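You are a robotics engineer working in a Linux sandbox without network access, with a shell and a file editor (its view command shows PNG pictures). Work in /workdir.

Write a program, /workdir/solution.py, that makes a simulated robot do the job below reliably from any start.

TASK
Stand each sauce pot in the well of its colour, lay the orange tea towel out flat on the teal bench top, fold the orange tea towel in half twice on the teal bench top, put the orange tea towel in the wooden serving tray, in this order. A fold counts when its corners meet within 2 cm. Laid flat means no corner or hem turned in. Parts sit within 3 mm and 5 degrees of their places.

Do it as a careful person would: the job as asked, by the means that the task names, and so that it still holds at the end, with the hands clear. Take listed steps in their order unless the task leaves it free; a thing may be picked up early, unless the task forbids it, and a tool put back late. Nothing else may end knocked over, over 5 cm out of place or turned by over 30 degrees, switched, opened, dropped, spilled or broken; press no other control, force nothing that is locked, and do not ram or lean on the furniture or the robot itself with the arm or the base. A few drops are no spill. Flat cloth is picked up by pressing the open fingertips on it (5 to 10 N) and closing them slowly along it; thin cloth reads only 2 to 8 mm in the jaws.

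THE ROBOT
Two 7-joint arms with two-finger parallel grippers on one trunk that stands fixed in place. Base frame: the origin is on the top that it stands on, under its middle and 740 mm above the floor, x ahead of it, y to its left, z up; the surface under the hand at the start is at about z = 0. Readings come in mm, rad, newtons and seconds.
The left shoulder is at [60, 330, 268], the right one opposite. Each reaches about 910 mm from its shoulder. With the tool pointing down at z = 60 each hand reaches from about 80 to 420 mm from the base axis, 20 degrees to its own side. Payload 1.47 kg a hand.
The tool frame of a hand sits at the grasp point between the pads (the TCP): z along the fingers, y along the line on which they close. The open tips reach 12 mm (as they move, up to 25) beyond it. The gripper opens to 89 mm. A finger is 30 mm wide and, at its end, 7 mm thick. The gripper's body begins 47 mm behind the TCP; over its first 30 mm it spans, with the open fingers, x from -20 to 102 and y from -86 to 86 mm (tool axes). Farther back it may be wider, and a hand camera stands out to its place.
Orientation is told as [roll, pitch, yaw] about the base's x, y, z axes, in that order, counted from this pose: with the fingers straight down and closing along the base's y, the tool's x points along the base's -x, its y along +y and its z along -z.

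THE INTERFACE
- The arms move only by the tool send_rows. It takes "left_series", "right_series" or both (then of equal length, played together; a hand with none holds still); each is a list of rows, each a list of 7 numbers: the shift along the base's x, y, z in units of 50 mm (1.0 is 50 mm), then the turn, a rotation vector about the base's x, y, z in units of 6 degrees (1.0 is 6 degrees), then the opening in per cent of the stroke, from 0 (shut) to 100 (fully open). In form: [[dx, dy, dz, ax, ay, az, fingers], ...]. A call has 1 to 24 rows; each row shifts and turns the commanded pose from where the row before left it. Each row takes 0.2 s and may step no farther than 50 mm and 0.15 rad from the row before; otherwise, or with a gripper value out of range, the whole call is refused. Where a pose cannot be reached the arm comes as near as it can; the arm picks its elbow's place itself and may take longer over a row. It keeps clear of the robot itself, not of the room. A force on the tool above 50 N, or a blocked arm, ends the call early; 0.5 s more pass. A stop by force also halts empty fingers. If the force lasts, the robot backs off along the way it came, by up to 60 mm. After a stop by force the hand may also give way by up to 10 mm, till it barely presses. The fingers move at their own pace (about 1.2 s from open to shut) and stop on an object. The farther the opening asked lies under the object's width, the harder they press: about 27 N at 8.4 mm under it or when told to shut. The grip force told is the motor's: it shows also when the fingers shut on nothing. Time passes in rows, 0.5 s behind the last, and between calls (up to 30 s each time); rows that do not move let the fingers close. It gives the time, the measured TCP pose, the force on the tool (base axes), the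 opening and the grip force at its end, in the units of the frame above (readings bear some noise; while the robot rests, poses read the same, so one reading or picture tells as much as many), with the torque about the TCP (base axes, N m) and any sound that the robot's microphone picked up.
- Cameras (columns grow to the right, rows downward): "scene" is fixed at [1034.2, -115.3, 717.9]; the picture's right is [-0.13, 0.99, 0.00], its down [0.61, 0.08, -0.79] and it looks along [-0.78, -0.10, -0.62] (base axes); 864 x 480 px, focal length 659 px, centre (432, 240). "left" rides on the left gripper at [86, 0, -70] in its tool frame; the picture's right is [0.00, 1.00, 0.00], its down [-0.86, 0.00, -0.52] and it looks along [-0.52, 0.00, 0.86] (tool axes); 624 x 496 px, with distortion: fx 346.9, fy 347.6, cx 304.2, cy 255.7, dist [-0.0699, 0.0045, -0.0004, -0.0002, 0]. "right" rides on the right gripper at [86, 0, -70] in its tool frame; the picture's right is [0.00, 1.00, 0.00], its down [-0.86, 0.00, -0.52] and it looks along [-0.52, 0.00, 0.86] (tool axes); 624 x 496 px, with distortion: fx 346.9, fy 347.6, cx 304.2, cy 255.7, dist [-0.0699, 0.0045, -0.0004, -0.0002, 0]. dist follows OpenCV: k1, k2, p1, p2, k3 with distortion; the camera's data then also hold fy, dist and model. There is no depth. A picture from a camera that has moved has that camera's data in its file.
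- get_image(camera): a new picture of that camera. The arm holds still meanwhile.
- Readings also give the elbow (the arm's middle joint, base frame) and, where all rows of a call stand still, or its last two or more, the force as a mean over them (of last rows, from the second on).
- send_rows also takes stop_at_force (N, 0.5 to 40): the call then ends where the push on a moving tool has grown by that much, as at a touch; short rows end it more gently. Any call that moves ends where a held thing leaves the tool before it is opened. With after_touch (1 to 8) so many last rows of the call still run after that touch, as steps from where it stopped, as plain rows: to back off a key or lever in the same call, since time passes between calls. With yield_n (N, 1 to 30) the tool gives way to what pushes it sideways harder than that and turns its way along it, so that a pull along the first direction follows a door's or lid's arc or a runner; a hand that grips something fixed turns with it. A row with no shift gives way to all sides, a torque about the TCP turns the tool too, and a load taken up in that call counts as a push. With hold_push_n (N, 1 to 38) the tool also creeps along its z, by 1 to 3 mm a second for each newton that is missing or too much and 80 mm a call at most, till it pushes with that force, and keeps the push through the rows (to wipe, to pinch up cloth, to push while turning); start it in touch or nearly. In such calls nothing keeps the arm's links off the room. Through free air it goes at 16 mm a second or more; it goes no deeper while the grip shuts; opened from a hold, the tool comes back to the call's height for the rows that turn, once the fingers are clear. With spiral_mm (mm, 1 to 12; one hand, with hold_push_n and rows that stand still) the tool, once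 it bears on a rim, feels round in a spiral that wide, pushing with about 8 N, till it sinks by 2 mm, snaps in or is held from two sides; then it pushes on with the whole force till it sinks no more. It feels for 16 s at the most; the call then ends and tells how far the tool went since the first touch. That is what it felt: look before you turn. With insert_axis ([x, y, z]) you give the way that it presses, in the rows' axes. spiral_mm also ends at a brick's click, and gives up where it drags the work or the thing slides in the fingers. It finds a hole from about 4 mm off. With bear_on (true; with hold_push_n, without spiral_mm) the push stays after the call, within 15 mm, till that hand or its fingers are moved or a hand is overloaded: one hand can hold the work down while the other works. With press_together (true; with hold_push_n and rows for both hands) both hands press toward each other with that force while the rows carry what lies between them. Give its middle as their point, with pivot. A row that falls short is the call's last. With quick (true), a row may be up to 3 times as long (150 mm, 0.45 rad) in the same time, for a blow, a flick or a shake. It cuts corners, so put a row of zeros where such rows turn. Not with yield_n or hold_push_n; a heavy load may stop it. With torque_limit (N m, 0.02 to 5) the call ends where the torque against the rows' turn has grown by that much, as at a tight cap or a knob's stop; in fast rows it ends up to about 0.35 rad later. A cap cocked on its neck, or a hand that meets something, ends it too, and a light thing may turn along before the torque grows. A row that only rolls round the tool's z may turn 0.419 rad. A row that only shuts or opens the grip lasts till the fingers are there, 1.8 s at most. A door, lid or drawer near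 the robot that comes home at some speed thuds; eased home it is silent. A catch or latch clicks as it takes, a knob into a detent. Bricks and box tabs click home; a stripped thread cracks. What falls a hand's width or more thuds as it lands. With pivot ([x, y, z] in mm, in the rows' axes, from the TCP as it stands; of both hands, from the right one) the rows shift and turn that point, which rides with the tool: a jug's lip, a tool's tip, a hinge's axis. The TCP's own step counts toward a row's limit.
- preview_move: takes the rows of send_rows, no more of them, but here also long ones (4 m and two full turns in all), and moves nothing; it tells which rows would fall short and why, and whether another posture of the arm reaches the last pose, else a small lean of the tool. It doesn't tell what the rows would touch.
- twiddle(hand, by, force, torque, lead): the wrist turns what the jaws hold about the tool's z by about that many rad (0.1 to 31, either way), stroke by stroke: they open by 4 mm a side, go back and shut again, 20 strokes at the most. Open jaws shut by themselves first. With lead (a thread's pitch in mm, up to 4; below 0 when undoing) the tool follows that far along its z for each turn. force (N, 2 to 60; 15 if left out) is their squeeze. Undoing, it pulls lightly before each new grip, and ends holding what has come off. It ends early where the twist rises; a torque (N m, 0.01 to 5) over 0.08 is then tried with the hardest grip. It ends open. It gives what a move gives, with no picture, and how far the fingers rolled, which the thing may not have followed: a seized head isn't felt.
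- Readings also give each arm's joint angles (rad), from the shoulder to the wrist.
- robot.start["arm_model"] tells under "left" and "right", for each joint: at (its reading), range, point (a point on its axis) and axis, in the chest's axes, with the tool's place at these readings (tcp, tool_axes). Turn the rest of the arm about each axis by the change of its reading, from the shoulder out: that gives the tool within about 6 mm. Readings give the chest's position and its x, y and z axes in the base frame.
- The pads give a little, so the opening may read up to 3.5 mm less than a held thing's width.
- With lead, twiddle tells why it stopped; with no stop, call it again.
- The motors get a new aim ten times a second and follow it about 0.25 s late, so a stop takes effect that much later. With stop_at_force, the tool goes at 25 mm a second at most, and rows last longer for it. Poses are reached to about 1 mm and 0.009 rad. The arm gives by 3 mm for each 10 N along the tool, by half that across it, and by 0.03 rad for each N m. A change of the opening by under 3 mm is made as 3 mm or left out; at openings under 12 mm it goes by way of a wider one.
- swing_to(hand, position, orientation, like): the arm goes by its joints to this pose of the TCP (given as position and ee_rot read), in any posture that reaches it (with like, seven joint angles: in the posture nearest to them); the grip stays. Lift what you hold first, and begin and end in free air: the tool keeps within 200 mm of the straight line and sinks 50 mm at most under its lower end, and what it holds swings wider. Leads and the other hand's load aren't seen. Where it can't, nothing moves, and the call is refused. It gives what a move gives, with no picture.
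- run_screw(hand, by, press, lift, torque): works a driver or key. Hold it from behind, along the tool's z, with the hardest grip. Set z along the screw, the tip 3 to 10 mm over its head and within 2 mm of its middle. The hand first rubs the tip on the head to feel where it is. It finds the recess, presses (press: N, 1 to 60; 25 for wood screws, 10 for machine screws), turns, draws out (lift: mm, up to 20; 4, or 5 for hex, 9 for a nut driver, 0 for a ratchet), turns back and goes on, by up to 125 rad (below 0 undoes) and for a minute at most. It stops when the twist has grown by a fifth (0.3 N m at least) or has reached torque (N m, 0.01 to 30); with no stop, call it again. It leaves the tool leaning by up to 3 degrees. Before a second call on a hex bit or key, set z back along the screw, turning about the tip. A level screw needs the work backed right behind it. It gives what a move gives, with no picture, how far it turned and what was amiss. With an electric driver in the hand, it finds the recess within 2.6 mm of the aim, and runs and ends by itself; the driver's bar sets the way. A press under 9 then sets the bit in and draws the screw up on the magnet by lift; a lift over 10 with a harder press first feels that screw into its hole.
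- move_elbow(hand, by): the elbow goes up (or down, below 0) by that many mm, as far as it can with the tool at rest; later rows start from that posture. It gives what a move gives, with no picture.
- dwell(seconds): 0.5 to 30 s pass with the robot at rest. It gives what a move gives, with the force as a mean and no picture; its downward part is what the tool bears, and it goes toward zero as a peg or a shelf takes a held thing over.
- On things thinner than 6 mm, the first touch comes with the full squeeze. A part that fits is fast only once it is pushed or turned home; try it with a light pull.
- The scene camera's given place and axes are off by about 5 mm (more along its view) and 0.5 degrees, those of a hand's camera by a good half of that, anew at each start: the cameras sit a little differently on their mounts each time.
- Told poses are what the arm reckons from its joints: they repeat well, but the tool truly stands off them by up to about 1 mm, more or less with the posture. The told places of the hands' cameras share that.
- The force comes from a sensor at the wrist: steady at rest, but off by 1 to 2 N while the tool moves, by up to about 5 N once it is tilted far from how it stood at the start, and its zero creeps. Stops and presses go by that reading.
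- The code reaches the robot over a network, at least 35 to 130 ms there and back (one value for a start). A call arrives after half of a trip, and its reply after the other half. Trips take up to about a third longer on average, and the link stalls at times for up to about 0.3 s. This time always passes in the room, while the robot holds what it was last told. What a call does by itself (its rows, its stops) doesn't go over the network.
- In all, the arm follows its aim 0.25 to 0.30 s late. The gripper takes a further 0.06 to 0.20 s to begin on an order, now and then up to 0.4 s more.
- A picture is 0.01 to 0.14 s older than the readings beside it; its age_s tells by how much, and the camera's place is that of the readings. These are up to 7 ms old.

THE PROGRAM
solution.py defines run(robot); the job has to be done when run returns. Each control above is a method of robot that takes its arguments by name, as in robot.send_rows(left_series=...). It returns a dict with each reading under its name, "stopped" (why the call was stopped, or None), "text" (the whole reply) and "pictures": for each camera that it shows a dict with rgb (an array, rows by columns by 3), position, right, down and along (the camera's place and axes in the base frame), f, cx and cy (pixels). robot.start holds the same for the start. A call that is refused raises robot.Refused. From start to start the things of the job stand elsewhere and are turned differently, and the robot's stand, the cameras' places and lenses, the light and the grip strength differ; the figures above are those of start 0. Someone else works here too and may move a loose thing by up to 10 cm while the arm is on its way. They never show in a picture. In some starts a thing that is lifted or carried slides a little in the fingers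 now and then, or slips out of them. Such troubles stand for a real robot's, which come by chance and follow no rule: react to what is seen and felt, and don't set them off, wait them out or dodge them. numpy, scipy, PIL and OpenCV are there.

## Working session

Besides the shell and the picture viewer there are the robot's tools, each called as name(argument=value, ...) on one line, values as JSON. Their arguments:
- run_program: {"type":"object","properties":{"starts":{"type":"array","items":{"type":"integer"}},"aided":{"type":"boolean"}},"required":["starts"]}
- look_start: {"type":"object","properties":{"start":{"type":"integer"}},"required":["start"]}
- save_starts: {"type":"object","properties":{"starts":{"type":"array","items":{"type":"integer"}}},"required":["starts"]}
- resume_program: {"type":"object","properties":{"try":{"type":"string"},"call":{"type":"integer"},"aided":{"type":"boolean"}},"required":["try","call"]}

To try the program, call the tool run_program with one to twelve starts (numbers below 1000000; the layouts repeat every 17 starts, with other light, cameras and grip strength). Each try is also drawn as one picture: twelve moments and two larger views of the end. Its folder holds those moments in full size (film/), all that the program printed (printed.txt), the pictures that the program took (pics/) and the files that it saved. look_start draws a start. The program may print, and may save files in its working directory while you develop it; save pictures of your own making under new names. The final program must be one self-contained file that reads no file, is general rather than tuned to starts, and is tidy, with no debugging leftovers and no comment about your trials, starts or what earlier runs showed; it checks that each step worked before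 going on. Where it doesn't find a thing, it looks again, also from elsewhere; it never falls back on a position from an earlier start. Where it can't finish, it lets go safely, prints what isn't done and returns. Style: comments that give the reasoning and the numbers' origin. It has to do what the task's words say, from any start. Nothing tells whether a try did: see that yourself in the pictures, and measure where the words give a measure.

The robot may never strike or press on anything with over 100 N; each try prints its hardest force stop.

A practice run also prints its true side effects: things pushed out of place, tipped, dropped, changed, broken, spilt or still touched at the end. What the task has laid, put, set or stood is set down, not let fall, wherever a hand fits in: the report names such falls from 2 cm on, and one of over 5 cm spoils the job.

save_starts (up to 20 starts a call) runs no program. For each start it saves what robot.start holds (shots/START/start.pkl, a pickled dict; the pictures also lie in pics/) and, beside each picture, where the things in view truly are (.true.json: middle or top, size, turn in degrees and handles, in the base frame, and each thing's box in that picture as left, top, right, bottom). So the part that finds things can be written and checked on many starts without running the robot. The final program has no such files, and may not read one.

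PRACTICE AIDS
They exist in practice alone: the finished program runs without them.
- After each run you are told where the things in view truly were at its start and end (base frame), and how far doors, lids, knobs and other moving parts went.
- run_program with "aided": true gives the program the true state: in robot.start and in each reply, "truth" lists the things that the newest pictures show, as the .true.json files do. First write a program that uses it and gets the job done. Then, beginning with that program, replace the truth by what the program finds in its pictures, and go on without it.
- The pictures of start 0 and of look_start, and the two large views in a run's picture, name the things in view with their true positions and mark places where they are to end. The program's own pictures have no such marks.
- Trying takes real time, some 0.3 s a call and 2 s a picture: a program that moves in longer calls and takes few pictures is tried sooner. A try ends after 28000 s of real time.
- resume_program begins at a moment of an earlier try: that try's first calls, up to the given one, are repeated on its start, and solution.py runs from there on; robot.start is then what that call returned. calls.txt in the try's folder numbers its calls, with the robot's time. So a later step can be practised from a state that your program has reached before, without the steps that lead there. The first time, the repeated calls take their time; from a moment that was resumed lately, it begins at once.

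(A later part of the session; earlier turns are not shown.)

```bash
cd /workdir; cat dev/xm2.py; cat dev/rs.py; cat dev/dbg.py
```

```text
Y = np.array([0, 1.])
def corners(j, tag='', cam='scene'):
    j.look(cam); t = truth(j, 'towel'); C = t and np.array(t['own_corners'])
    LOG('C', tag, '#%d' % j.pics, C, t and t['top_z'], 'spread', t and max(dist(a, b) for a in C for b in C), [j.opening(h) for h in HANDS], j.now['time'])
def side(j, edge, tag='side'):
    j.gap['right'] = STROKE
    pose = Pose(np.zeros(3), 180, (20, 0)); pose = pose.to(at(edge + (115, 0), 22) - 12 * pose.axes[:, 2])
    j.travel('right', pose.moved(60 * UP)); j.move({'right': pose}, 20.); corners(j, tag, 'right'); j.move({'right': pose.moved(60 * UP)})
def stroke(j, hand, way, run=53., press=0., z=9.):
    here, gap = j.pose(hand), 44.
    place, j.gap[hand] = j.tips(hand)[:2] + gap / 2 * way, gap
    for r, step in ((-2.0, 4.0), (run, 10.0)):
        j.move({hand: dipped(here, at(place + r * way, z), gap, way, -12.0)}, step)
    if press: j.rub([hand], press, way)
    j.release([hand])
def take2(j, hand, seen, way):
    edge = seen.end(-way)
    turn = min((90, -90), key=lambda t: abs(j.twist(hand, Pose(at(edge, 0), heading(way) + t))))
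    take = j.edge_pose(hand, edge, way, turn)
    j.come_down({hand: take}, EDGE_GAP); LOG('got', j.pinch_edge(hand, way)); return take
def flip(j, hand='right', run=40.):
    seen = j.see_towel(460., 5.); way = seen.axis(Y); take = take2(j, hand, seen, way)
    p = j.tips(hand)[:2]; end = np.array([seen.middle[0], j.middle[1] + 150])
    j.go({hand: [(at(p + 15 * way, 70), take.yaw), (at(p + 30 * way, 250), take.yaw), (at(end - 470 * Y, 385), 180.)]}, 30.); corners(j, 'hang')
    j.go({hand: [(at(end + r * Y, z), 180.) for r, z in ((-455, 350), (-390, 342), (-330, 300), (-200, 175), (-80, 65), (0, 11))]}, 20.); corners(j, 'down', hand)
    stroke(j, hand, Y, run); j.last_seen = j.middle
def fold(j, hand='right', short=48., run=40.):
    seen = j.see_towel(460., 5.); way = seen.axis(Y); far = seen.end(way); take = take2(j, hand, seen, way)
    start, end = j.tips(hand)[:2], far - short * way; radius = dist(start, end) / 2
    start = end - 2 * radius * way
    j.go({hand: [(at(start + radius * (1 - x) * way, 10 + 0.75 * radius * z), take.yaw) for x, z in direction(np.arange(20.0, 181.0, 20.0))]}, 25.)
    corners(j, 'over', hand); stroke(j, hand, way, run); j.last_seen = far - 100 * way
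def ctake(j, hand, seen, out, lean=30., gap=44., depth=12., push=4.):
    edge = seen.end(out)
    turn = min((90, -90), key=lambda t: abs(j.twist(hand, Pose(at(edge, 0), heading(-out) + t))))
    pose = dipped(Pose(np.zeros(3), heading(-out) + turn), at(edge - depth * out, 6.), gap, out, lean)
    j.come_down({hand: pose}, gap); corners(j, 'in', hand)
    LOG('CT', edge, lean, gap, depth, j.close_on([hand], out, [(0., 0., lean, 7)], push=push)); corners(j, 'shut', hand)
def relay(j, hand, out, way, end, lean=0., H=180.):
    p, yaw = j.tips(hand)[:2], j.pose(hand).yaw
    j.go({hand: [(at(p - 10 * out, 60), yaw), (at(p - 40 * out, H + 30), yaw)]}, 25.); corners(j, 'hang')
    j.go({hand: [(at(end - 250 * way, H + 30), 180.)]}, 30.)
    j.go({hand: [(at(end + r * way, z), 180.) for r, z in ((-230, H - 10), (-160, H - 35), (-70, 65), (0, 10))]}, 18.); corners(j, 'down', hand)
    here = j.pose(hand); j.gap[hand] = 24.
    j.move({hand: here.moved(at(9 * way, 0))}, 3.); j.release([hand]); corners(j, 'laid', hand)
    j.last_seen = end - 85 * way
def slide(j, hand, seen, out, goal, goal_out, gap=76., push=6., inside=88.):
    out = seen.axis(out); edge = seen.end(out)
    turn = min((90, -90), key=lambda t: abs(j.twist(hand, Pose(at(edge, 0), heading(-out) + t))) + abs(j.twist(hand, Pose(at(goal, 0), heading(-goal_out) + t))))
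    a = j.pinch_pose(hand, edge - inside * out, heading(-out) + turn, gap).moved(6 * UP)
    j.come_down({hand: a}, gap); j.rub([hand], push, out)
    a = j.unwound(hand, j.pose(hand)); b = j.unwound(hand, Pose(at(goal - inside * goal_out, a.p[2]), heading(-goal_out) + turn))
    n = int(max(dist(a.p, b.p) / 10, abs(a.yaw - b.yaw) / 4)) + 1
    way = [a.toward(b, s) for s in np.linspace(0, 1, n + 1)]
    LOG('slide', a.p, a.yaw, b.p, b.yaw, n, j.send({hand: [row(p, q, gap) for p, q in zip(way, way[1:])]}, hold_push_n=push), j.pose(hand).p)
    j.release([hand]); j.last_seen = goal - 100 * goal_out
def ftake(j, hand, hem, out, lean=40., gap=80., reach=16., low=-36.):
    turn = min((90, -90), key=lambda t: abs(j.twist(hand, Pose(at(hem, 0), heading(-out) + t))))
    def pose(x, z, g):
        return dipped(Pose(np.zeros(3), heading(-out) + turn), at(hem + (x - g / 2 * np.cos(np.radians(lean))) * out, z - 7 * np.sin(np.radians(lean))), g, out, lean)
    j.gap[hand] = gap
    LOG('travel', j.travel(hand, pose(14, 40, gap)))
    LOG(j.move({hand: [pose(14, low, gap), pose(-reach, low, gap)]}, 12.)); corners(j, 'under', hand)
    j.move({hand: pose(-reach, 6, gap)}, 8.); corners(j, 'up', hand)
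    gaps = np.linspace(gap, 0, 11); way = [pose(-reach, 6, g) for g in gaps]
    j.gap[hand] = 0.; j.send({hand: [row(a, b, g) for a, b, g in zip(way, way[1:], gaps[1:])]}); corners(j, 'shut', hand)
def relay2(j, hand, out, way, end, H=178., lean=25.):
    p, yaw = j.tips(hand)[:2], j.pose(hand).yaw
    j.move({hand: j.pose(hand).moved(at(-20 * out, 50))}, 20.)
    j.go({hand: [(at(p - 70 * out, 130), yaw), (at(p - 110 * out, H + 30), yaw)]}, 25.); corners(j, 'hang')
    j.go({hand: [(at(end - 250 * way, H + 30), 180.)]}, 30.)
    j.go({hand: [(at(end + r * way, z), 180.) for r, z in ((-230, H - 10), (-160, H - 35), (-70, 65))]}, 18.)
    here = j.pose(hand); low = dipped(here, at(end, 6.), 0., way, lean)
    j.move({hand: low}, 18.); corners(j, 'down', hand)
    j.grip({hand: 14.}); j.move({hand: [low.moved(at(25 * way, 3)), low.moved(at(35 * way, 60))]}, 8.); corners(j, 'laid', hand)
    j.last_seen = end - 80 * way
"""rs.py extra.py TRY:TIME ... : builds solution.py for resuming; prints the call numbers"""
import sys,re,json,pickle,os
S={}
for a in sys.argv[2:]:
    run,t=a.split(':'); t=float(t)
    C=[l.split() for l in open(f'/workdir/runs/{run}/calls.txt') if l[0].isdigit()]
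    c=[x for x in C if float(x[1])<=t+.5][-1]
    k=int(run.split('start')[1].split('_')[0]); st={'mount':{}}
    src=run
    if not any(l.startswith('survey') for l in open(f'/workdir/runs/{run}/log.txt')): src='017_start%d'%k
    for l in open(f'/workdir/runs/{src}/log.txt'):
        if l.startswith('mount'): st['mount'][l.split()[2]]=json.loads(re.search(r'\[.*?\]',l).group())
        if l.startswith('survey'):
            st['bench']=json.loads(re.search(r'\[\[.*?\]\]',l).group()); m=re.search(r'\]\] \((\[.*?\]) ([-0-9.]+)\)',l)
            if m: st['tray']=(json.loads(m.group(1)),float(m.group(2)))
        if l.startswith('area'): st['middle']=json.loads(re.search(r'\[.*?\]',l).group())
    st['k']=k; S[float(c[1])]=st; print(run,c)
p=pickle.load(open('/workdir/shots/0/start.pkl','rb'))
open('/tmp/extra.py','w').write('STATES=%r\nMODEL=%r\n'%(S,{k:p[k] for k in('arm_model','chest position')})+'''
def resumed(robot):
    t = robot.start['time']; st = STATES[min(STATES, key=lambda s: abs(s - t))]
    for k, v in MODEL.items(): robot.start.setdefault(k, v)
    j = Dbg(robot); j.aided = True; j.k = st['k']
    j.bench = np.array(st['bench'], float); j.tray = Tray(*st['tray'])
    for h, m in st['mount'].items(): j.mount[h] = np.array(m)
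    j.gap = {h: 0.0 if j.opening(h) < 14 else j.opening(h) for h in HANDS}
    if 'middle' in st:
        j.well_colours = list(COLOURS); j.pots = {c: (w, FLOOR_Z) for c, w in j.wells.items()}
        j.heap = [(*st['middle'], 0, 0, 0)]; j.choose_sides()
    return j
def guarded(robot, f):
    j = resumed(robot)
    try: f(j)
    except GiveUp as e: LOG('GIVEUP', e); print('GIVEUP', e)
    except Exception: LOG(_tb.format_exc()); print(_tb.format_exc()[-300:])
'''+open(sys.argv[1]).read())
os.system('sh /workdir/dev/b.sh /tmp/extra.py')

import time as _time, traceback as _tb
np.set_printoptions(precision=2, suppress=True, linewidth=200)
def _f(x):
    if isinstance(x, (float, np.floating)): return '%.3g' % x if abs(x) < 100 else '%.0f' % x
    if isinstance(x, np.ndarray):
        m = np.abs(x).max() if x.size else 0
        return str(np.round(x.astype(float), 2).tolist() if m < 5 else np.round(x.astype(float), 1).tolist() if m < 100 else np.round(x).astype(int).tolist()).replace(' ', '')
    if isinstance(x, (tuple, list)): return '(' + ' '.join(map(_f, x)) + ')'
    if isinstance(x, dict): return '{' + ' '.join(_f(np.array(v) if isinstance(v, list) else v) for v in x.values()) + '}'
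    return str(x)
def LOG(*a):
    with open('log.txt', 'a') as f: print(*map(_f, a), file=f)
def truth(a, name):
    r = [x for x in a.now.get('truth') or [] if name in x['name']]
    return r[0] if r else None
def TRUE(a, name):
    t = truth(a, {'red': 'chilli', 'white': 'garlic', 'green': 'mint', 'yellow': 'mango'}.get(name, name))
    return t and {k: v for k, v in t.items() if k in (('own_corners', 'lies_open', 'top_z') if name == 'towel' else ('centre', 'tilt'))}
def DEBUG_LOOK(a, cam='scene'):
    if a.aided: a.look(cam); LOG('  scene', '#%d' % a.pics, a.calls, TRUE(a, 'towel'), [a.opening(h) for h in HANDS])
def DEBUG_LIMIT(a):
    if a.now['time'] > T_LIMIT: raise GiveUp('time')
T_LIMIT = 950
class Dbg(TowelJob):
    calls = 0
    def note(self, reply):
        self.calls += 1
        if reply.get('stopped') and 'as was asked' not in reply['stopped']: LOG('   STOP', self.calls, reply['stopped'][:110])
        for h in HANDS:
            if reply.get(h + '_elbow', [0])[0] < -100: LOG('   ELBOW', self.calls, h, np.array(reply[h + '_elbow']))
        return super().note(reply)
    def reaches(self, paths):
        self.calls += 1
        series = self.rows(paths, step=400.0, row_turn=1.5)
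        try: text = self.robot.preview_move(**{h + "_series": r for h, r in series.items()})['text']
        except self.robot.Refused as e: text = 'short REFUSED ' + str(e)
        r = 'short' not in text
        if not r: LOG('   short', self.calls, [(h, p[-1].p, p[-1].yaw, p[-1].lean) for h, p in paths.items()], text[:260].replace('\n', ' '))
        return r
    pics = 0
    def look(self, camera):
        self.pics += 1
        return super().look(camera)
    def travel(self, hand, goal, *a, **k):
        r = super().travel(hand, goal, *a, **k)
        if not r: LOG('   no travel', self.calls, hand, self.pose(hand).p, goal.p, goal.yaw, goal.lean)
        return r
    def move(self, paths, step=48.0, **o):
        r = super().move(paths, step, **o)
        for h, p in paths.items():
            g = p if isinstance(p, Pose) else p[-1]
            if not r and self.off(h, g) > 8: LOG('   OFF', self.calls, h, self.pose(h).p, g.p, g.yaw, g.lean)
        return r
def main(robot, *steps):
    j = Dbg(robot); j.aided = bool(robot.start.get('truth'))
    try:
        for s in steps: s(j)
    except GiveUp as e: LOG('GIVEUP', e); print('GIVEUP', e)
    except Exception: LOG(_tb.format_exc()); print(_tb.format_exc()[-300:])
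    j.drop_all() if hasattr(j, 'lead') else None
    for h in HANDS: j.park(h)
    LOG('done', j.now['time'], _time.process_time())
```

```bash
cd /workdir; sed -n 272,560p dev/p4_towel.py
```

```text
class Flatten(ClothHands):
    """Lifted near both ends of a long hem, the towel hangs flat and can be laid flat. In
    a heap these corners are not to be seen, so gravity finds them: the end that trails
    last is a corner, the end that trails last from a corner is the opposite one, and when
    the towel is laid from these two the other two stick out."""

    def __init__(self, robot):
        super().__init__(robot)
        self.chance = np.random.default_rng(0)   # so that a repeated try differs a little
        self.trailed = False   # the towel lies as it was trailed, its best end toward the aid
        self.lays = []         # the directions in which it has been laid from a hem since then
        self.tidied = []       # the flaws worked on since it was last laid

    def tip_pose(self, hand, tip, gap=PINCH_GAP):
        """The hand over a tip, closing as nearly across it as may be; else None."""
        yaw = heading(tip.spot - tip.place)
        if hand == self.aid:
            yaw = self.yaw + np.clip(wrap(yaw + 180 - self.yaw), -50, 50)
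        return next(filter(None, (self.either_way(hand, tip.spot, yaw + turn, gap)
                                  for turn in (0, 25, -25, 50, -50, 75, -75))), None)

    def best_end(self, seen, likely):
        """Of the ends that the lead hand can pinch, the way to the one that sticks out most.
        One that shows a corner's stripes counts for more, as does one toward `likely`."""
        def merit(way):
            tip = seen.tip(way)
            if self.tip_pose(self.lead, tip) is None:
                return -np.inf
            corner = any(dist(hem.marks[0], tip.place) < 18 for hem in seen.hems)
            return (dist(tip.place, seen.middle) + 90 * corner + 30 * tip.plain + 60 * way @ likely
                    + self.chance.uniform(0, 25))

        return max(direction(np.arange(0.0, 360.0, 20.0)), key=merit)

    def take_end(self, hand, seen, way):
        """Pinches the towel across the end that lies farthest along `way`. The height of a
        heap is not known, so the hand looks again from close by, and feels for the cloth.
        If it catches nothing, it tries wider."""
        tip = seen.tip(way)
        low = self.tip_pose(hand, tip)
        self.gap[hand] = PINCH_GAP
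        hovers = [low.moved(-height * low.axes[:, 2]) for height in (130, 100, 65)] if low else []
        seen = any(self.in_reach(hand, pose) and self.travel(hand, pose) for pose in hovers) and self.outline_now(hand)
        if not seen:
            return False
        LOG("  end", hand, tip, seen.tip(way, tip.place))
        tip = seen.tip(way, tip.place)
        for gap in (PINCH_GAP, 72.0) if tip.plain or hand == self.lead else ():
            low, self.gap[hand] = self.tip_pose(hand, tip, gap), gap
            if low is None or not self.travel(hand, low.moved(65 * UP)):
                break
            self.move({hand: low.moved(30 * UP)}, 25.0)
            self.move({hand: low}, 6.0, stop_at_force=6.0)
            if self.close_on([hand], steps=[(0.0, 0.0, 0.0, int(gap / 10))]):
                return True
        return False

    def trail(self):
        """The lead hand lifts the towel clear, over the aid's end of the work area, and
        lays most of it out toward its own side."""
        hand, middle = self.lead, self.middle
        start, turned = middle - 240 * self.side, self.yaw - 60 * self.side[1]
        self.last_seen = start
        self.stand_off(self.aid)
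        self.last_seen = middle + 60 * self.side
        via = (self.tips(hand)[:2] + start) / 2
        via[0] = max(via[0], middle[0])
        return (self.lift([hand], 60.0) and self.has_cloth(hand)
                and self.haul({hand: [(at(via, 400), turned), (at(start, 480), turned)]})
                and self.haul({hand: [(at(middle + 195 * self.side, 165), self.yaw)]}, 35.0))

    def spread(self, way, reach, beyond):
        """Lifts the towel with both hands, draws it taut between them and drags it along `way`:
        1 is away from the robot, -1 toward it. The cloth hangs 220 mm, and its lower hem lands
        tucked under unless it is then dragged on for some 50 mm. The hands stop 42 mm up and
        about `reach` past the middle, with room to go `beyond`. Tells whether both still have it."""
        middle, forward = self.middle, way * AHEAD
        span = dist(*(self.tips(h)[:2] for h in HANDS))
        offset = {self.aid: -np.clip(span / 2, 155, 178)}
        offset[self.lead] = offset[self.aid] + np.clip(span - 20, 215, 330)

        def both(points):
            return {h: [(p + at(offset[h] * self.side, 0), self.yaw) for p in points] for h in HANDS}

        if not (self.lift(HANDS, 50.0, 25.0) and self.haul(both([at(middle, 300)]), 35.0)):
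            return False
        # Opposite corners lie 488 mm apart, and each is held some 25 mm in.
        self.go({self.lead: [(at(middle + (offset[self.aid] + 448) * self.side, 300), self.yaw)]}, 10.0, stop_at_force=3.0)
        offset[self.lead] = offset[self.aid] + (self.tips(self.lead) - self.tips(self.aid))[:2] @ self.side - 4
        LOG("  span", offset[self.lead] - offset[self.aid], way, [self.opening(h) for h in HANDS], self.now["time"])
        self.go(self.shifted([self.lead], (-35 * self.side, 300)))   # slack for the swivels
        self.last_seen, self.tidied = middle, []
        for late, short in sorted(itertools.product(range(-30, 91, 15), range(0, 91, 15)), key=lambda o: abs(o[0]) + 1.1 * o[1]):
            end = middle + (reach + late) * forward
            path = [at(end - (270 - short) * forward, z) for z in (275, 240)] + [at(end, 42)]
            last = at(end + beyond * forward, 5)
            poses = depth_in(self.bench, last) > 32 and self.tip_poses(both(path + [last]))
            if poses:
                for hand in HANDS:
                    self.prepare(hand, poses[hand])
                if self.reaches(self.tip_poses(both(path))):
                    LOG("  lay", late, short)
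                    return self.haul(both(path[:1]), 35.0) and self.haul(both(path[1:]), 28.0)
        return False

    def drag(self, hands, way, run, gap):
        """Drags the cloth under the leading fingertips, which press with 4 N, as far of that
        run as the hands can go; meanwhile they open to that gap."""
        def possible(run):
            ends = {h: self.pose(h).moved(at(run * way, 0)) for h in hands}
            return all(self.tips_allowed(h, p.p) and self.in_reach(h, p) and self.clearance(p, gap) > 5
                       and depth_in(self.bench, self.tips(h)[:2] + (run + gap / 2) * way) > 12 for h, p in ends.items())

        run = next(filter(possible, np.arange(run, 0.0, -5.0)), 0.0)
        LOG("  drag", run)
        self.rub(hands, 4.0, way, (0.3 * run, gap, 7.0, 4), (0.7 * run, gap, 7.0, int(run / 12) + 1))
        self.release(hands)

    def lay_by_hem(self, way, turn_over=False):
        """Lays the towel with the held hem leading. The strip between the fingers and the
        hem hangs in front, so the hands land going backward, which draws it out. They open
        with the front finger on the cloth, which undoes the pinch, and drag on till all is
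        taut again. Dragged the other way, the towel lands on its other face, and the strip
        is stroked out."""
        way = -way if turn_over else way
        self.lays.append(way)
        forward = way * AHEAD
        if not (self.spread(way, 80, 30) if turn_over else self.spread(way, 40, 45)):
            return
        lands = {h: self.pinch_pose(h, self.tips(h)[:2] + 45 * forward, self.yaw) for h in HANDS}
        if turn_over or not all(lands.values()):
            self.go(self.shifted(HANDS, (0.0, 7)), 14.0)
            self.release(HANDS, 45 * forward)
        elif not self.move({h: dipped(lands[h], at(self.tips(h)[:2] - 28 * forward, 8), 0.0, forward, 7.0) for h in HANDS}, 14.0):
            self.drag(HANDS, forward, 80.0, 50.0)

    @staticmethod
    def hem_spots(seen, hem):
        """Where to pinch near both ends of a long hem, or None if it is no whole hem. At its
        far end the cloth may taper, as where it is folded from corner to corner."""
        def point(along, inward):
            return hem.marks[-1] + (along - STRIPE_PITCH * (len(hem.marks) - 1), inward) @ hem.last

        far = [point(u, v) for u in np.arange(LONG - END_IN - 8, 275, -12) for v in (HEM_IN, 34, 28)]
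        far = next((p for p in far if seen.depth(p) > 23), None)
        whole = len(hem.marks) >= 5 and seen.depth(point(350, 12)) > -8 and seen.depth(point(435, 0)) < 0
        return [hem.marks[0] + (END_IN, HEM_IN) @ hem.first, far] if whole and far is not None else None

    def hands_at(self, spots, gap=PINCH_GAP):
        """Both hands over two spots, closing square to the line between them."""
        spots = sorted(spots, key=lambda p: -p @ self.side)
        return {h: self.pinch_pose(h, p, heading(spots[1] - spots[0]), gap) for h, p in zip((self.lead, self.aid), spots)}

    def long_hem(self, seen):
        """The hands' poses at the long hem that shows most of itself, and the direction of its
        lay. Of two flaps that overlap that is the upper one, which lifts off freely. The
        hem that trailed in the last lay is the one that lies best."""
        options = []
        for hem in seen.hems:
            spots = self.hem_spots(seen, hem)
            poses = spots and abs(unit(spots[1] - spots[0])[1]) > 0.35 and self.hands_at(spots)
            way = -int(np.sign(hem.first[1] @ AHEAD))
            LOG("  hem", hem.marks[0], len(hem.marks), hem.score, spots, way, poses and all(poses.values()))
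            if poses and all(poses.values()):
                options.append((len(hem.marks) + hem.score - 3 * (self.lays[-1:] == [way]), poses, way))
        return max(options, key=lambda o: o[0])[1:] if options else None

    def by_opposite_corners(self):
        """Takes the trailing end too and lays the towel from both. Where that end lies too near
        to be the opposite corner, the towel is put down; it is then a better one to start from."""
        seen = self.see_from(self.aid, self.middle - 100 * self.side, 380.0, self.yaw - 45 * self.side[1])
        length = dist(seen.tip(-self.side).place, self.tips(self.lead)[:2]) if seen else 0.0
        LOG("  length", length)
        if length < 300 or not self.take_end(self.aid, seen, -self.side):
            end = max((self.middle + s * self.side for s in range(140, 330, 20)),
                      key=lambda p: min(depth_in(self.bench, p), 70) + p @ self.side / 10)
            self.trailed = self.go({self.lead: [(at(end, 18), self.yaw)]}, 35.0)
        elif self.spread(-1, 70, 30) and self.haul(self.shifted(HANDS, (-25 * AHEAD, 8)), 20.0):
            self.release(HANDS)

    def start_afresh(self, seen, likely=np.zeros(2)):
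        self.lays = []
        if self.take_end(self.lead, seen, self.best_end(seen, likely)) and self.trail():
            self.by_opposite_corners()

    def drag_out(self, seen, a, b, lacking):
        """Drags the towel by the side of its frame from a anticlockwise to b. That draws out
        a pleat, and unrolls what is tucked under at the far side, which stays behind on the bench."""
        outward, long_side = -left_of(unit(b - a)), dist(a, b) > (LONG + SHORT) / 2
        lines = [(a + b) / 2 + s * unit(b - a) for s in ((-120, 120) if long_side else (0,))]
        spots = [seen.points[seen.nearest(p)] - 22 * outward for p in lines]
        hand = self.lead if outward @ self.side > 0 else self.aid
        poses = self.hands_at(spots, 12.0) if long_side else {hand: self.either_way(hand, spots[0], heading(outward) + 90, 12.0)}
        runs = [run for run in np.arange(min(lacking + 50, 100), 19.0, -10.0)
                if self.room_at(at(np.linspace(a, b, 9) + run * outward, 5)) > 5]
        LOG("TIDY drag", long_side, outward, lacking, runs[:1], self.now["time"])
        if not (runs and all(poses.values()) and min(depth_in(self.bench, p + 45 * outward) for p in spots) > 0
                and self.come_down(poses, 12.0, seen)):
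            return False
        self.drag(poses, outward, runs[0], 12.0)
        return True

    def stroke_corner(self, seen, k):
        """Strokes a corner that is turned over on top back out, and presses its kink flat."""
        before, corner, after = seen.frame[[k - 1, k, (k + 1) % 4]]
        outward = unit(unit(corner - before) + unit(corner - after))
        edge = seen.points[seen.nearest(corner)]
        reach = seen.cuts[k] + 18
        hand = self.lead if (corner - seen.middle) @ self.side > 0 else self.aid
        pose = self.either_way(hand, edge - reach * outward, heading(outward) + 90, 12.0)
        LOG("TIDY corner", hand, edge, seen.cuts[k], self.now["time"])
        if not self.come_down({hand: pose}, 12.0, seen):
            return False
        self.go(self.shifted([hand], (0.0, seen.z + 4), (reach * outward, seen.z + 4)), 9.0)
        self.rub([hand], 5.0, outward, (6.0, 12.0, 0.0, 2))
        self.release([hand])
        return True

    def tidy(self, seen):
        """Works on a small flaw of a towel that lies open; tells whether there was one to try.
        Each remedy is tried once after a lay, a drag across the towel twice."""
        lacking = flaws(seen)
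        if seen.share < 0.72 or lacking[1] > 70 or lacking[2:].max() > 45:
            return False
        sides = [(seen.frame[k], seen.frame[(k + 1) % 4]) for k in range(4)]
        remedies = []
        for flaw, pair in ((1, (0, 2)), (0, (1, 3))):
            # First by a true hem; of two, by the one that led the lay and has the pleat behind it.
            pair = sorted(pair, key=lambda k: (seen.hem_share(*sides[k], STRIPE_IN[1 - flaw]) < 0.5,
                                               -sum(self.lays[-1:]) * (sides[k][0] + sides[k][1])[0]))
            remedies += [(self.drag_out, *sides[k], lacking[flaw]) for k in pair * (1 + flaw) if lacking[flaw]]
        for k in np.nonzero(lacking[2:])[0]:
            remedies += [(self.stroke_corner, k), (self.drag_out, *sides[2 if k < 2 else 0], lacking[2 + k])]
        tried = list(self.tidied)
        for remedy, *details in remedies:
            # A side or a corner is known again by the direction in which it lies.
            place = np.mean(details[:2], axis=0) if remedy == self.drag_out else seen.frame[details[0]]
            name = int(np.round(heading((place - seen.box[0]) / (SHORT, LONG)) / 45)) % 8
            if name in tried:
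                tried.remove(name)
                continue
            self.tidied.append(name)
            if remedy(seen, *details):
                return True
        return False

    def flatten(self, seen):
        """One step toward a flat towel. Where lays from a hem lead nowhere, it starts afresh."""
        trailed, self.trailed = self.trailed, False
        if self.tidy(seen):
            return
        hem = len(self.lays) < (6 if seen.share > 0.8 else 3) and self.long_hem(seen)
        LOG("FLATTEN", "hem" if hem else "trailed" if trailed else "heap", self.now["time"])
        if hem:
            # A corner that stroking did not mend is turned under; on the other face it is on top.
            lacking = flaws(seen)
            if self.pinch(hem[0], seen):
                self.lay_by_hem(hem[1], turn_over=lacking[:2].max() < 8 and lacking[2:].any())
            else:
                self.lays.append(hem[1])
        else:
            self.start_afresh(seen, -self.side * trailed)


# ------------------------------------------------- folding and putting it away

# For taking an end of the strip. Its two layers hold a finger so far off the bench, by the
# roll at which both fingers share a push; the outer one comes down so far beside them.
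EDGE_PUSH, EDGE_GAP, TWO_LAYERS, BESIDE = 18.0, 54.0, 1.5, 5.0

OVERSHOOT = 0.0

# The last crease is a springy loop 20 mm high. A hand that leans by 45 degrees gets one finger
# under it; at 57 its knuckle meets the bench. The hems then hang so far under the fingertips.
CREASE_LEAN, CREASE_GAP, HANG = 45.0, 32.0, 192.0

# The fingertips' run and height that lay it from there. The hems fan out, and the front one
# is tucked under unless they are first drawn along the bench, just touching, till all trail.
TRAILING = ((-330, HANG + 23), (-310, HANG - 10), (-220, HANG - 18), (-160, 140), (-90, 85), (-40, 45), (0, 11))


def edge_dip(gap, drop):
    """The roll that keeps one fingertip so much lower than the other, up to 10 degrees."""
    return min(10.0, np.degrees(np.arcsin(min(1.0, drop / (gap + 7)))))


def crease_pose(edge, inward, turn, depth, z=1.5):
```

```bash
cd /workdir; cat dev/p0_core.py dev/p2_room.py
```

```text
import itertools
from collections import namedtuple
from functools import cached_property

import cv2
import numpy as np
from scipy import ndimage, optimize, signal
from scipy.spatial.transform import Rotation

HANDS = ("left", "right")
UP = np.array([0.0, 0.0, 1.0])
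TOOL_DOWN = np.diag([-1.0, 1.0, -1.0])   # tool axes at roll = pitch = yaw = 0
TEAL = np.array([0.345, 0.51, 0.51])     # the bench's colour in a neutral picture
STROKE = 89.0                            # mm between the fully open fingers


class GiveUp(Exception):
    """A step cannot be finished; the message says what is not done."""


# ----------------------------------------------------------------- geometry

def unit(v):
    return np.asarray(v, float) / max(np.linalg.norm(v), 1e-9)


def dist(a, b):
    return float(np.linalg.norm(np.subtract(a, b)))


def heading(v):
    return float(np.degrees(np.arctan2(v[1], v[0])))


def direction(degrees):
    return np.stack([np.cos(np.radians(degrees)), np.sin(np.radians(degrees))], axis=-1)


def left_of(v):
    return np.stack([-v[..., 1], v[..., 0]], axis=-1)


def wrap(degrees):
    return (degrees + 180.0) % 360.0 - 180.0


def at(xy, z):
    """Points from their x, y (any further coordinate is dropped) and a height."""
    xy = np.asarray(xy, float)[..., :2]
    return np.concatenate([xy, np.broadcast_to(z, xy.shape[:-1])[..., None]], axis=-1)


def climb(score, start, span):
    """The best point of `score` within `span` of `start`, by ever finer grids."""
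    square = np.array(list(itertools.product(range(-6, 7), repeat=2)), float)
    for step in (span / 6, span / 24, span / 96):
        places = start + step * square
        scores = score(places)
        start = places[scores.argmax()]
    return start, float(scores.max())


class Pose:
    """A tool pose: the TCP, the yaw and the lean, in degrees. The camera sits on the
    side opposite to direction(yaw) and looks that way. The lean tells how far the
    fingers point away from straight down: toward direction(yaw), and to its left."""

    def __init__(self, p, yaw, lean=(0.0, 0.0)):
        self.p, self.yaw, self.lean = np.array(p, float), float(yaw), np.array(lean, float)

    @classmethod
    def leaning(cls, p, yaw, level):
        """The same, with the lean given as a vector in the base's x and y."""
        return cls(p, yaw, (np.dot(level, direction(yaw)), np.dot(level, direction(yaw + 90))))

    @classmethod
    def of(cls, p, axes):
        level = np.degrees(np.arccos(np.clip(-axes[2, 2], -1, 1))) * unit(axes[:2, 2])
        upright = (cls(p, 0.0, level).axes @ TOOL_DOWN).T @ axes
        return cls.leaning(p, heading(-upright[:2, 0]), level)

    @property
    def axes(self):
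        tilt = Rotation.from_rotvec([self.lean[1], -self.lean[0], 0.0], degrees=True)
        return (Rotation.from_euler("z", self.yaw, degrees=True) * tilt).as_matrix() @ TOOL_DOWN

    def moved(self, shift):
        return Pose(self.p + shift, self.yaw, self.lean)

    def to(self, p):
        return Pose(p, self.yaw, self.lean)

    def toward(self, other, s):
        return Pose(self.p + s * (other.p - self.p), self.yaw + s * (other.yaw - self.yaw),
                    self.lean + s * (other.lean - self.lean))


class View:
    """One picture with its camera model."""

    def __init__(self, picture, mount=np.zeros(6)):
        self.picture = picture
        self.rgb = np.ascontiguousarray(picture["rgb"])
        told = np.array([picture[k] for k in ("right", "down", "along")], float).T
        # `mount` is how far the camera truly sits off its told place, in its own axes.
        self.origin = np.array(picture["position"], float) + told @ mount[:3]
        self.axes = told @ Rotation.from_rotvec(mount[3:], degrees=True).as_matrix()
        self.K = np.array([[picture["f"], 0, picture["cx"]],
                           [0, picture.get("fy", picture["f"]), picture["cy"]], [0, 0, 1.0]])
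        self.lens = np.array(picture.get("dist", np.zeros(5)), float)

    def project(self, points):
        """Pixels of base-frame points; far outside the picture for those not in front."""
        points = np.asarray(points, float)
        c = (points.reshape(-1, 3) - self.origin) @ self.axes
        x, y = (c[:, :2] / np.maximum(c[:, 2:], 1e-3)).T
        r2 = np.minimum(x * x + y * y, 3.0)   # the lens polynomial holds only in the picture
        k1, k2, p1, p2, k3 = self.lens[:5]
        radial = 1 + r2 * (k1 + r2 * (k2 + r2 * k3))
        u = x * radial + 2 * p1 * x * y + p2 * (r2 + 2 * x * x)
        v = y * radial + 2 * p2 * x * y + p1 * (r2 + 2 * y * y)
        pixels = np.c_[u, v] * self.K[[0, 1], [0, 1]] + self.K[:2, 2]
        pixels[c[:, 2] < 1] = -1e4
        return np.clip(pixels, -1e4, 1e4).reshape(points.shape[:-1] + (2,))

    def rays(self, pixels):
        flat = cv2.undistortPoints(np.asarray(pixels, float).reshape(-1, 1, 2), self.K, self.lens)
        rays = np.c_[flat.reshape(-1, 2), np.ones(len(flat))] @ self.axes.T
        return rays / np.linalg.norm(rays, axis=1, keepdims=True)

    def on_level(self, pixels, z):
        """x, y where the pixels' rays meet the level plane at height z."""
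        rays = self.rays(pixels)
        reach = (z - self.origin[2]) / np.minimum(rays[:, 2:], -1e-3)
        return (self.origin + rays * reach)[:, :2].reshape(np.shape(pixels))

    def sample(self, image, points):
        """The image's values at base-frame points; 0 outside the picture."""
        pixels = self.project(points).astype(np.float32)
        count = pixels.size // 2
        block = np.resize(pixels, (count // 1024 + 1, 1024, 2))   # remap limits a side's length
        values = cv2.remap(np.asarray(image, np.float32), block, None, cv2.INTER_LINEAR)
        return values.reshape(block.size // 2, -1)[:count].reshape(pixels.shape[:-1] + image.shape[2:])

    @cached_property
    def colour(self):
        """The picture, smoothed and scaled so that the bench has its usual teal:
        that takes out each camera's brightness and colour cast."""
        rgb = cv2.GaussianBlur(self.rgb.astype(np.float32) / 255.0, (0, 0), 0.7)
        h, s, v = cv2.split(cv2.cvtColor(rgb, cv2.COLOR_RGB2HSV))
        bench = (h > 140) & (h < 220) & (s > 0.15) & (v > 0.25)
        if bench.mean() < 0.02:
            return rgb
        return rgb * (TEAL / np.median(rgb[bench], axis=0)).astype(np.float32)

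    @cached_property
    def pale(self):
        """Blue over green: mango 0.4, towel 0.53, wood 0.72, the towel's stripes 0.87.
        Unlike the hue, that also holds where a bright picture's red is cut off."""
        return self.colour[..., 2] / np.maximum(self.colour[..., 1], 0.02)

    @cached_property
    def mask(self):
        """Pixels by material. Each limit lies between the hues of the balanced
        materials: chilli 5, towel 24, wood 33, mango 44, mint 109, bench 180."""
        h, s, v = cv2.split(cv2.cvtColor(self.colour, cv2.COLOR_RGB2HSV))
        dark = (s < 0.2) & (v < 0.36)
        return {"teal": (h > 150) & (h < 210) & (s > 0.14) & (v > 0.16),
                "red": ((h < 13) | (h > 345)) & (s > 0.42) & (v > 0.2),
                "yellow": (h > 38) & (h < 66) & (s > 0.46) & (v > 0.3),
                "green": (h > 90) & (h < 135) & (s > 0.28) & (v > 0.18),
                "white": (s < 0.13) & (v > 0.48),
                "wood": (h > 27) & (h < 38) & (s > 0.33) & (s < 0.56) & (v > 0.2),
                "orange": (h > 13) & (v > 0.2) & ((h < 29) & (s > 0.5) | (h < 41) & (np.abs(self.pale - 0.55) < 0.08)),
                "cloth": (self.colour[..., 0] > self.colour[..., 1] - 0.04) & (v > 0.25) & ~dark,
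                "dark": dark}


# ------------------------------------------------------------------- motion

def row(a, b, gap):
    """The row from one pose to another, in the interface's units."""
    turn = Rotation.from_matrix(b.axes @ a.axes.T).as_rotvec(degrees=True)
    return np.r_[(b.p - a.p) / 50.0, turn / 6.0, np.clip(100.0 * gap / STROKE, 0.0, 100.0)].round(6).tolist()


class Chain:
    """One arm's joints, from arm_model. The robot follows rows with the least turn of
    its joints, so that the elbow drifts aside; the same rule here foretells where to."""

    def __init__(self, model, chest):
        self.points, self.axes = chest + model["point"], np.array(model["axis"])
        self.zero, self.range = np.array(model["at"]), np.array(model["range"])
        self.tcp, self.tool = chest + model["tcp"], np.array(model["tool_axes"]).T

    def state(self, joints):
        """A point on each joint's axis, these axes, the TCP and the tool's axes."""
        turn, shift, points, axes = np.eye(3), np.zeros(3), [], []
        for point, axis, angle in zip(self.points, self.axes, joints - self.zero):
            points.append(turn @ point + shift)
            axes.append(turn @ axis)
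            step = cv2.Rodrigues(axis * angle)[0]
            turn, shift = turn @ step, shift + turn @ (point - step @ point)
        return np.array(points), np.array(axes), turn @ self.tcp + shift, turn @ self.tool

    def solve(self, joints, p, tool):
        """The nearest joints for a tool pose close by, and the way in which they can
        turn without moving the tool. 300 mm count as much as a radian."""
        for _ in range(2):
            points, axes, tcp, now = self.state(joints)
            rates = np.c_[np.cross(axes, tcp - points) / 300, axes].T
            error = np.r_[(p - tcp) / 300, cv2.Rodrigues(tool @ now.T)[0][:, 0]]
            joints = joints + rates.T @ np.linalg.solve(rates @ rates.T + 1e-4 * np.eye(6), error)
        return joints, np.linalg.svd(rates)[2][6]

    def follow(self, joints, poses):
        track = [joints]
        for pose in poses:
            track.append(self.solve(track[-1], pose.p, pose.axes)[0])
        return np.array(track)

    def swivels(self, joints, stray):
        """Other postures with the same tool pose, as far as a swing by the joints takes
        the tool no more than `stray` mm off its place."""
        held = self.state(joints)[2:]
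        for sign in (1, -1):
            there, free = self.solve(joints, *held)
            way = sign * free
            for _ in range(6):
                there, free = self.solve(there + 0.25 * way, *held)
                way = free * np.sign(free @ way)
                if dist(self.state((joints + there) / 2)[2], held[0]) > stray:
                    break
                yield there


class Arms:
    """Both arms: keeps the latest readings and turns way points into rows."""

    def __init__(self, robot):
        self.robot, self.now = robot, robot.start
        model = robot.start["arm_model"]
        chest = np.array(robot.start["chest position"], float)
        self.chain = {h: Chain(model[h], chest) for h in HANDS}
        self.shoulder = {h: self.chain[h].points[0] for h in HANDS}
        # The two arms count their joints about the upright in opposite senses.
        self.sense = {h: np.sign(model[h]["axis"][0][2]) for h in HANDS}
        self.gap = {h: float(robot.start[h + "_opening"]) for h in HANDS}
        self.mount = {camera: np.zeros(6) for camera in HANDS + ("scene",)}

    def note(self, reply):
        self.now = {**self.now, **reply}
        return reply

    def bearing(self, hand, p):
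        return heading(np.subtract(p[:2], self.shoulder[hand][:2]))

    def twist(self, hand, pose):
        """The wrist's turn from the middle of its range, where the camera is on the
        side away from the shoulder. The joint ends at 175 degrees either way."""
        return wrap(pose.yaw - self.bearing(hand, pose.p) - 180.0)

    def unwound(self, hand, pose):
        """The pose with its yaw counted from that middle: between two such yaws the wrist
        does not cross its stop."""
        return Pose(pose.p, self.bearing(hand, pose.p) + 180.0 + self.twist(hand, pose), pose.lean)

    def pose(self, hand):
        """The measured pose, its yaw counted on through the wrist joint's turn."""
        axes = Rotation.from_euler("xyz", self.now[hand + "_ee_rot"]).as_matrix() @ TOOL_DOWN
        pose = Pose.of(self.now[hand + "_position"], axes)
        joint = -self.sense[hand] * np.degrees(self.joints(hand)[6])
        near = self.bearing(hand, pose.p) + 180.0 + joint
        pose.yaw = near + wrap(pose.yaw - near)
        return pose

    def joints(self, hand):
        return np.array(self.now[hand + "_joint angles"], float)

    def opening(self, hand):
        return float(self.now[hand + "_opening"])

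    def force(self, hand):
        return np.array(self.now[hand + "_contact_force"], float)

    def wrench(self, hand):
        return np.array([self.now[hand + "_contact_force"], self.now[hand + "_torque"]], float)

    def rows(self, paths, step, row_turn=0.14):
        """Rows through the way points, the hands keeping in time with each other; the
        interface allows 50 mm and 0.15 rad a row."""
        paths = {h: [p] if isinstance(p, Pose) else list(p) for h, p in paths.items()}
        here = {h: self.pose(h) for h in paths}
        series = {h: [] for h in paths}
        for k in range(max(map(len, paths.values()), default=0)):
            there, count = {}, 1
            for h, path in paths.items():
                goal = there[h] = self.unwound(h, path[min(k, len(path) - 1)])
                turn = np.radians(np.hypot(goal.yaw - here[h].yaw, dist(goal.lean, here[h].lean)))
                count = max(count, int(np.ceil(dist(goal.p, here[h].p) / step)),
                            int(np.ceil(turn / row_turn)))
            for h in paths:
                way = [here[h].toward(there[h], s) for s in np.linspace(0, 1, count + 1)]
                series[h] += [row(a, b, self.gap[h]) for a, b in zip(way, way[1:])]
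            here = there
        return series

    def send(self, series, **options):
        """Plays rows, 24 to a call; returns why they were stopped, or None."""
        for k in range(0, max(map(len, series.values()), default=0), 24):
            part = {h + "_series": rows[k:k + 24] for h, rows in series.items()}
            stopped = self.note(self.robot.send_rows(**part, **options))["stopped"]
            if stopped:
                return stopped
        return None

    def move(self, paths, step=48.0, **options):
        return self.send(self.rows(paths, step), **options)

    def reaches(self, paths):
        """Asks the robot whether it could follow these way points from where it is."""
        series = self.rows(paths, step=400.0, row_turn=1.5)
        try:
            reply = self.robot.preview_move(**{h + "_series": r for h, r in series.items()})
        except self.robot.Refused:
            return False
        return "short" not in reply["text"]

    def off(self, hand, goal):
        """How far the hand is from a pose, in mm; a degree counts as a millimetre."""
        here = self.pose(hand)
        turn = Rotation.from_matrix(goal.axes @ here.axes.T).magnitude()
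        return dist(here.p, goal.p) + float(np.degrees(turn))

    def settle(self, hand, goal):
        """A move ends up to 1 mm off its aim; a short step takes most of that out."""
        for _ in range(2):
            if self.off(hand, goal) > 0.6:
                self.move({hand: goal})

    def grip(self, gaps):
        self.gap.update(gaps)
        return self.send({h: [row(self.pose(h), self.pose(h), gap)] for h, gap in gaps.items()})

    def look(self, camera):
        reply = self.note(self.robot.get_image(camera=camera))
        return View(reply["pictures"][camera], self.mount[camera])

    def swing(self, hand, pose, like=None):
        """Goes by the joints, by default to a plain posture: elbow up, wrist near its
        middle. Tells whether the robot did so."""
        if like is None:
            turn = self.sense[hand] * np.radians([self.bearing(hand, pose.p), -self.twist(hand, pose)])
            like = [turn[0], -0.2, 0.0, 1.9, 0.0, 1.4, turn[1]]
        angles = Rotation.from_matrix(pose.axes @ TOOL_DOWN.T).as_euler("xyz")
        try:
            reply = self.robot.swing_to(hand=hand, position=pose.p.tolist(),
                                        orientation=angles.tolist(), like=[float(a) for a in like])
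        except self.robot.Refused:
            return False
        return not self.note(reply)["stopped"]


# ------------------------------------------------- keeping clear of the room

# The fence stands about 205 mm behind the origin. Poses are chosen so that an upright
# elbow stays before the first x; no move is made that takes it past the second.
REAR_PLANNED, REAR_NEVER = -135.0, -180.0


def tip_length(gap):
    """How far the fingertips reach beyond the TCP. The fingers swing on 55 mm links:
    12 mm when open and at most 25, as the interface says."""
    return np.sqrt(55.0 ** 2 - (35.5 - (STROKE - gap) / 2) ** 2) - 30.0


def elbow_rear(x, sideways):
    """The rearmost x of the elbow's housing, which reaches 60 mm round the joint and
    120 mm along its axis; `sideways` is that axis' x."""
    return x - 60.0 - 60.0 * np.abs(sideways)


def hand_points(gap):
    """Points on the outside of the hand, in its tool frame."""
    tip, half = tip_length(gap), gap / 2
    blocks = [((-15, 0, 15), (half, half + 8), (tip, tip - 20)),       # pads
              ((-15, 15), (half + 20,), (tip - 42,)),                  # finger roots
              ((-20, 20), (half + 42,), (-47, -77)),                   # knuckles
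              ((70, 86, 102), (0, 20), (-47, -90)),                    # camera
              ((-38, 38), (0, 55), (-80, -150)),                       # body
              ((-70,), (20,), (-85, -130)),                            # box on its back
              ((-45, 45), (25,), (-200, -260)), ((0,), (50,), (-200, -260))]   # wrist
    points = np.array([p for block in blocks for p in itertools.product(*block)], float)
    return np.r_[points, points * [1, -1, 1]]


class Room(Arms):
    """The arms together with what is known of the bench and the things on it."""

    def __init__(self, robot):
        super().__init__(robot)
        self.bench, self.tray, self.heap = None, None, []
        self.pots = {}                                        # colour: (place, height of its foot)
        self.load = dict.fromkeys(HANDS, np.zeros((0, 3)))    # a held pot, in the tool frame

    def posts(self, without=()):
        """Upright cylinders to keep off, as rows of x, y, radius, bottom, top."""
        posts = [(0, 0, 52, 0, 60), (20, 0, 40, 55, 112), (-70, 0, 40, 55, 112),
                 (-15, 0, 28, 0, 900)]                        # the mast between the arms
        for x, y, _ in self.shoulder.values():
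            posts += [(x, y, 64, 0, 14), (x, y, 48, 0, 200), (x, y, 78, 190, 330)]
        posts += [(*place, POT_RADIUS, 0, foot + POT_HEIGHT)
                  for colour, (place, foot) in self.pots.items() if colour not in without]
        return np.array(posts + ([] if "towel" in without else self.heap), float)

    def room_at(self, points, without=()):
        """The least distance from the points to the posts and the tray."""
        posts, z = self.posts(without), points[:, 2:]
        aside = np.linalg.norm(points[:, None, :2] - posts[:, :2], axis=2) - posts[:, 2]
        room = np.max([aside, z - posts[:, 4], posts[:, 3] - z], axis=0).min()
        for shape, top in ((self.tray.footprint, RIM_Z), (self.tray.box, WALL_Z)) if self.tray else ():
            room = min(room, np.maximum(-depth_in(shape, points), z[:, 0] - top).min())
        return float(room)

    def clearance(self, pose, gap, without=()):
        return self.room_at(pose.p + hand_points(gap) @ pose.axes.T, without)

    def wrist(self, hand, pose):
        """The wrist joint as seen from the shoulder. It lies 247 mm behind the TCP and
        76 mm to the side, in the upright plane of the arm (arm_model)."""
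        along = pose.axes[:, 2]
        flange = pose.p - 247.0 * along - self.shoulder[hand]
        return flange + 76.0 * unit(np.cross(np.cross(UP, flange), along))

    def stretch(self, hand, pose):
        return float(np.linalg.norm(self.wrist(hand, pose)))

    def rear(self, hand, pose):
        """How far back the elbow reaches when it stands over the line from shoulder to
        wrist; the upper arm is 298 mm long and the forearm 351 mm (arm_model)."""
        wrist = self.wrist(hand, pose)
        span, level = np.linalg.norm(wrist), np.linalg.norm(wrist[:2])
        opened = np.arccos(np.clip((298.0 ** 2 + span ** 2 - 351.0 ** 2) / (2 * 298.0 * span), -1, 1))
        out = 298.0 * np.cos(np.arctan2(wrist[2], level) + opened)
        return elbow_rear(self.shoulder[hand][0] + out * wrist[0] / level, wrist[1] / level)

    def in_reach(self, hand, pose):
        """The arm spans 134 to 648 mm. Folded up, or with its wrist over its own foot, it
        pushes its elbow back toward the fence. The robot keeps a wrist 180 mm from the
        other arm's shoulder."""
        wrist = self.wrist(hand, pose)
        return (160 < np.linalg.norm(wrist) < 628 and wrist[:2] @ direction(self.bearing(hand, pose.p)) > 60
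                and abs(self.twist(hand, pose)) < 155 and self.rear(hand, pose) > REAR_PLANNED
                and dist((pose.p - 200 * pose.axes[:, 2])[:2], self.shoulder[other(hand)][:2]) > 190)

    def route(self, hand, start, goal, z=0.0, near=190.0):
        """Way points on an arc round the hand's own shoulder, at the height z or more:
        a straight line might pass too near the arm's foot."""
        ends = [np.array([dist(p.p[:2], self.shoulder[hand][:2]), self.bearing(hand, p.p),
                          self.twist(hand, p), max(p.p[2], z), *p.lean]) for p in (start, goal)]
        legs = max(1 if near < 200 else 2, int(np.ceil(abs(ends[1][1] - ends[0][1]) / 28.0)))
        way = []
        for k in range(legs + 1):
            radius, bearing, twist, height, *lean = ends[0] + (ends[1] - ends[0]) * k / legs
            radius = max(radius, near) if 0 < k < legs else radius
            place = self.shoulder[hand][:2] + radius * direction(bearing)
            way.append(Pose(at(place, height), bearing + 180 + twist, lean))
        return way[0 if start.p[2] < z - 3 else 1:] + ([goal] if goal.p[2] < z else [])

    def along(self, hand, start, way):
        """Poses every 30 mm or 15 degrees along the way points."""
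        poses = []
        for a, b in zip([start] + way, way):
            a, b = self.unwound(hand, a), self.unwound(hand, b)
            count = int(max(dist(a.p, b.p) / 30, abs(a.yaw - b.yaw) / 15)) + 2
            poses += [a.toward(b, s) for s in np.linspace(0, 1, count)[1:]]
        return poses

    def clear_route(self, hand, start, goal, gap, load, without=()):
        """The lowest route on which the hand, and the tool-frame points of its `load`,
        keep 12 mm off everything, or as much as they have at its ends; else None."""
        points = np.r_[hand_points(gap), load]

        def room(pose):
            return self.room_at(pose.p + points @ pose.axes.T, without)

        need = min(12.0, room(start) - 1, room(goal) - 1)
        back = min(REAR_PLANNED, self.rear(hand, start), self.rear(hand, goal)) - 12
        for z, near in itertools.product((0.0, 115.0, 150.0, 190.0, 260.0, 330.0), (190.0, 280.0, 380.0)):
            way = self.route(hand, start, goal, z, near)
            if all(room(p) > need and self.rear(hand, p) > back for p in self.along(hand, start, way)):
                return way
        return None

    def foresee(self, hand, joints, poses):
        """For the arm following the poses from these joints: how far back its elbow
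        reaches at each, and a cost that is under 1.5 where the elbow stays upright, off
        the fence and every joint off its stop."""
        chain = self.chain[hand]
        track = chain.follow(joints, poses)
        points, axes = (np.array(part) for part in zip(*(chain.state(q)[:2] for q in track)))
        rear = elbow_rear(points[:, 3, 0], axes[:, 3, 0])
        elbow, wrist = (points[:, k, :2] - points[0, 0, :2] for k in (3, 5))
        aside = (elbow * left_of(wrist)).sum(axis=1) / np.linalg.norm(wrist, axis=1)
        spare = np.minimum(track - chain.range[:, 0], chain.range[:, 1] - track).min(axis=1)
        cost = ((np.maximum(REAR_PLANNED - rear, 0) / 15) ** 2 + (aside / 100) ** 2
                + (track[:, 2] / 1.2) ** 2 + (np.maximum(0.15 - spare, 0) / 0.06) ** 2)
        return rear, float(cost.max())

    def prepare(self, hand, way):
        """Where the hand is in free air, swivels the elbow to the posture from which the
        arm follows the way best. Returns the cost that is left."""
        here = self.pose(hand)
        poses = self.along(hand, here, way)
        body = here.p + np.r_[hand_points(self.gap[hand]), self.load[hand]] @ here.axes.T
        room = min(self.room_at(body), body[:, 2].min(), 50.0)
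        for _ in range(3):
            cost = self.foresee(hand, self.joints(hand), poses)[1]
            if cost < 1.5 or room < 20:
                break
            options = [(self.foresee(hand, q, poses)[1], q) for q in self.chain[hand].swivels(self.joints(hand), room / 2)]
            least, like = min(options, key=lambda o: o[0], default=(cost, None))
            if least > cost - 0.6 or not self.swing(hand, here, like):
                break
            LOG("   swivel", hand, cost, least, self.off(hand, here))
            cost = least
        return cost

    def move(self, paths, step=48.0, **options):
        for hand, path in paths.items():
            poses = self.along(hand, self.pose(hand), [path] if isinstance(path, Pose) else list(path))
            rear = self.foresee(hand, self.joints(hand), poses)[0]
            if rear.min() < min(REAR_NEVER, rear[0] - 3):
                LOG("   FENCE", hand, rear[0], rear.min(), poses[0].p, poses[-1].p)
                return "the elbow would meet the fence"
        return super().move(paths, step, **options)

    def travel(self, hand, goal, step=48.0, without=()):
        """Takes the hand to the goal if there is a way; tells whether it got there. A way
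        that no one posture serves is taken leg by leg."""
        if self.off(hand, goal) < 2:
            return True
        way = self.clear_route(hand, self.pose(hand), goal, self.gap[hand], self.load[hand], without)
        if way is None:
            return False
        legs = [way] if self.prepare(hand, way) < 2.5 else [[pose] for pose in way]
        for leg in legs:
            if len(legs) > 1:
                self.prepare(hand, leg)
            if not self.reaches({hand: leg}) or self.move({hand: leg}, step):
                return False
        return self.off(hand, goal) < 8

    def rest_pose(self, hand):
        """High up on the hand's own side, out of the other hand's way and view."""
        bearing = 48.0 * np.sign(self.shoulder[hand][1])
        return Pose(at(self.shoulder[hand][:2] + 400 * direction(bearing), 380), bearing + 180)

    def park(self, hand):
        goal = self.rest_pose(hand)
        if self.off(hand, goal) > 15 and not self.travel(hand, goal):
            here = self.pose(hand)
            self.move({hand: here.moved(-80 * here.axes[:, 2])})
            self.swing(hand, goal)

    def viewpoint(self, hand, target, distance, twist, lean=0.0):
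        """A pose whose camera has the target at that distance, 18 degrees off the
        fingers' direction: in the upper part of the picture, clear of the fingers."""
        pose = Pose(np.zeros(3), self.bearing(hand, target) + 180 + twist, (lean, 0))
        sight = np.array([86.0, 0, -70]) + distance * np.array([-0.31, 0, 0.95])
        return pose.to(target - pose.axes @ sight)

    def look_at(self, hand, target, distance, twists=(0, 50, -50, 100, -100), leans=(0, 20, -20, -40)):
        """A picture of the target from the first viewpoint that the hand can take."""
        self.park(other(hand))
        self.gap[hand] = STROKE
        for lean, twist in itertools.product(leans, twists):
            pose = self.viewpoint(hand, target, distance, twist, lean)
            if (self.in_reach(hand, pose) and self.clearance(pose, self.gap[hand]) > 10
                    and self.travel(hand, pose)):
                return self.look(hand)
        return None

    def nearer_hand(self, place):
        return min(HANDS, key=lambda h: dist(place[:2], self.shoulder[h][:2]))


def other(hand):
    return HANDS[1 - HANDS.index(hand)]
```

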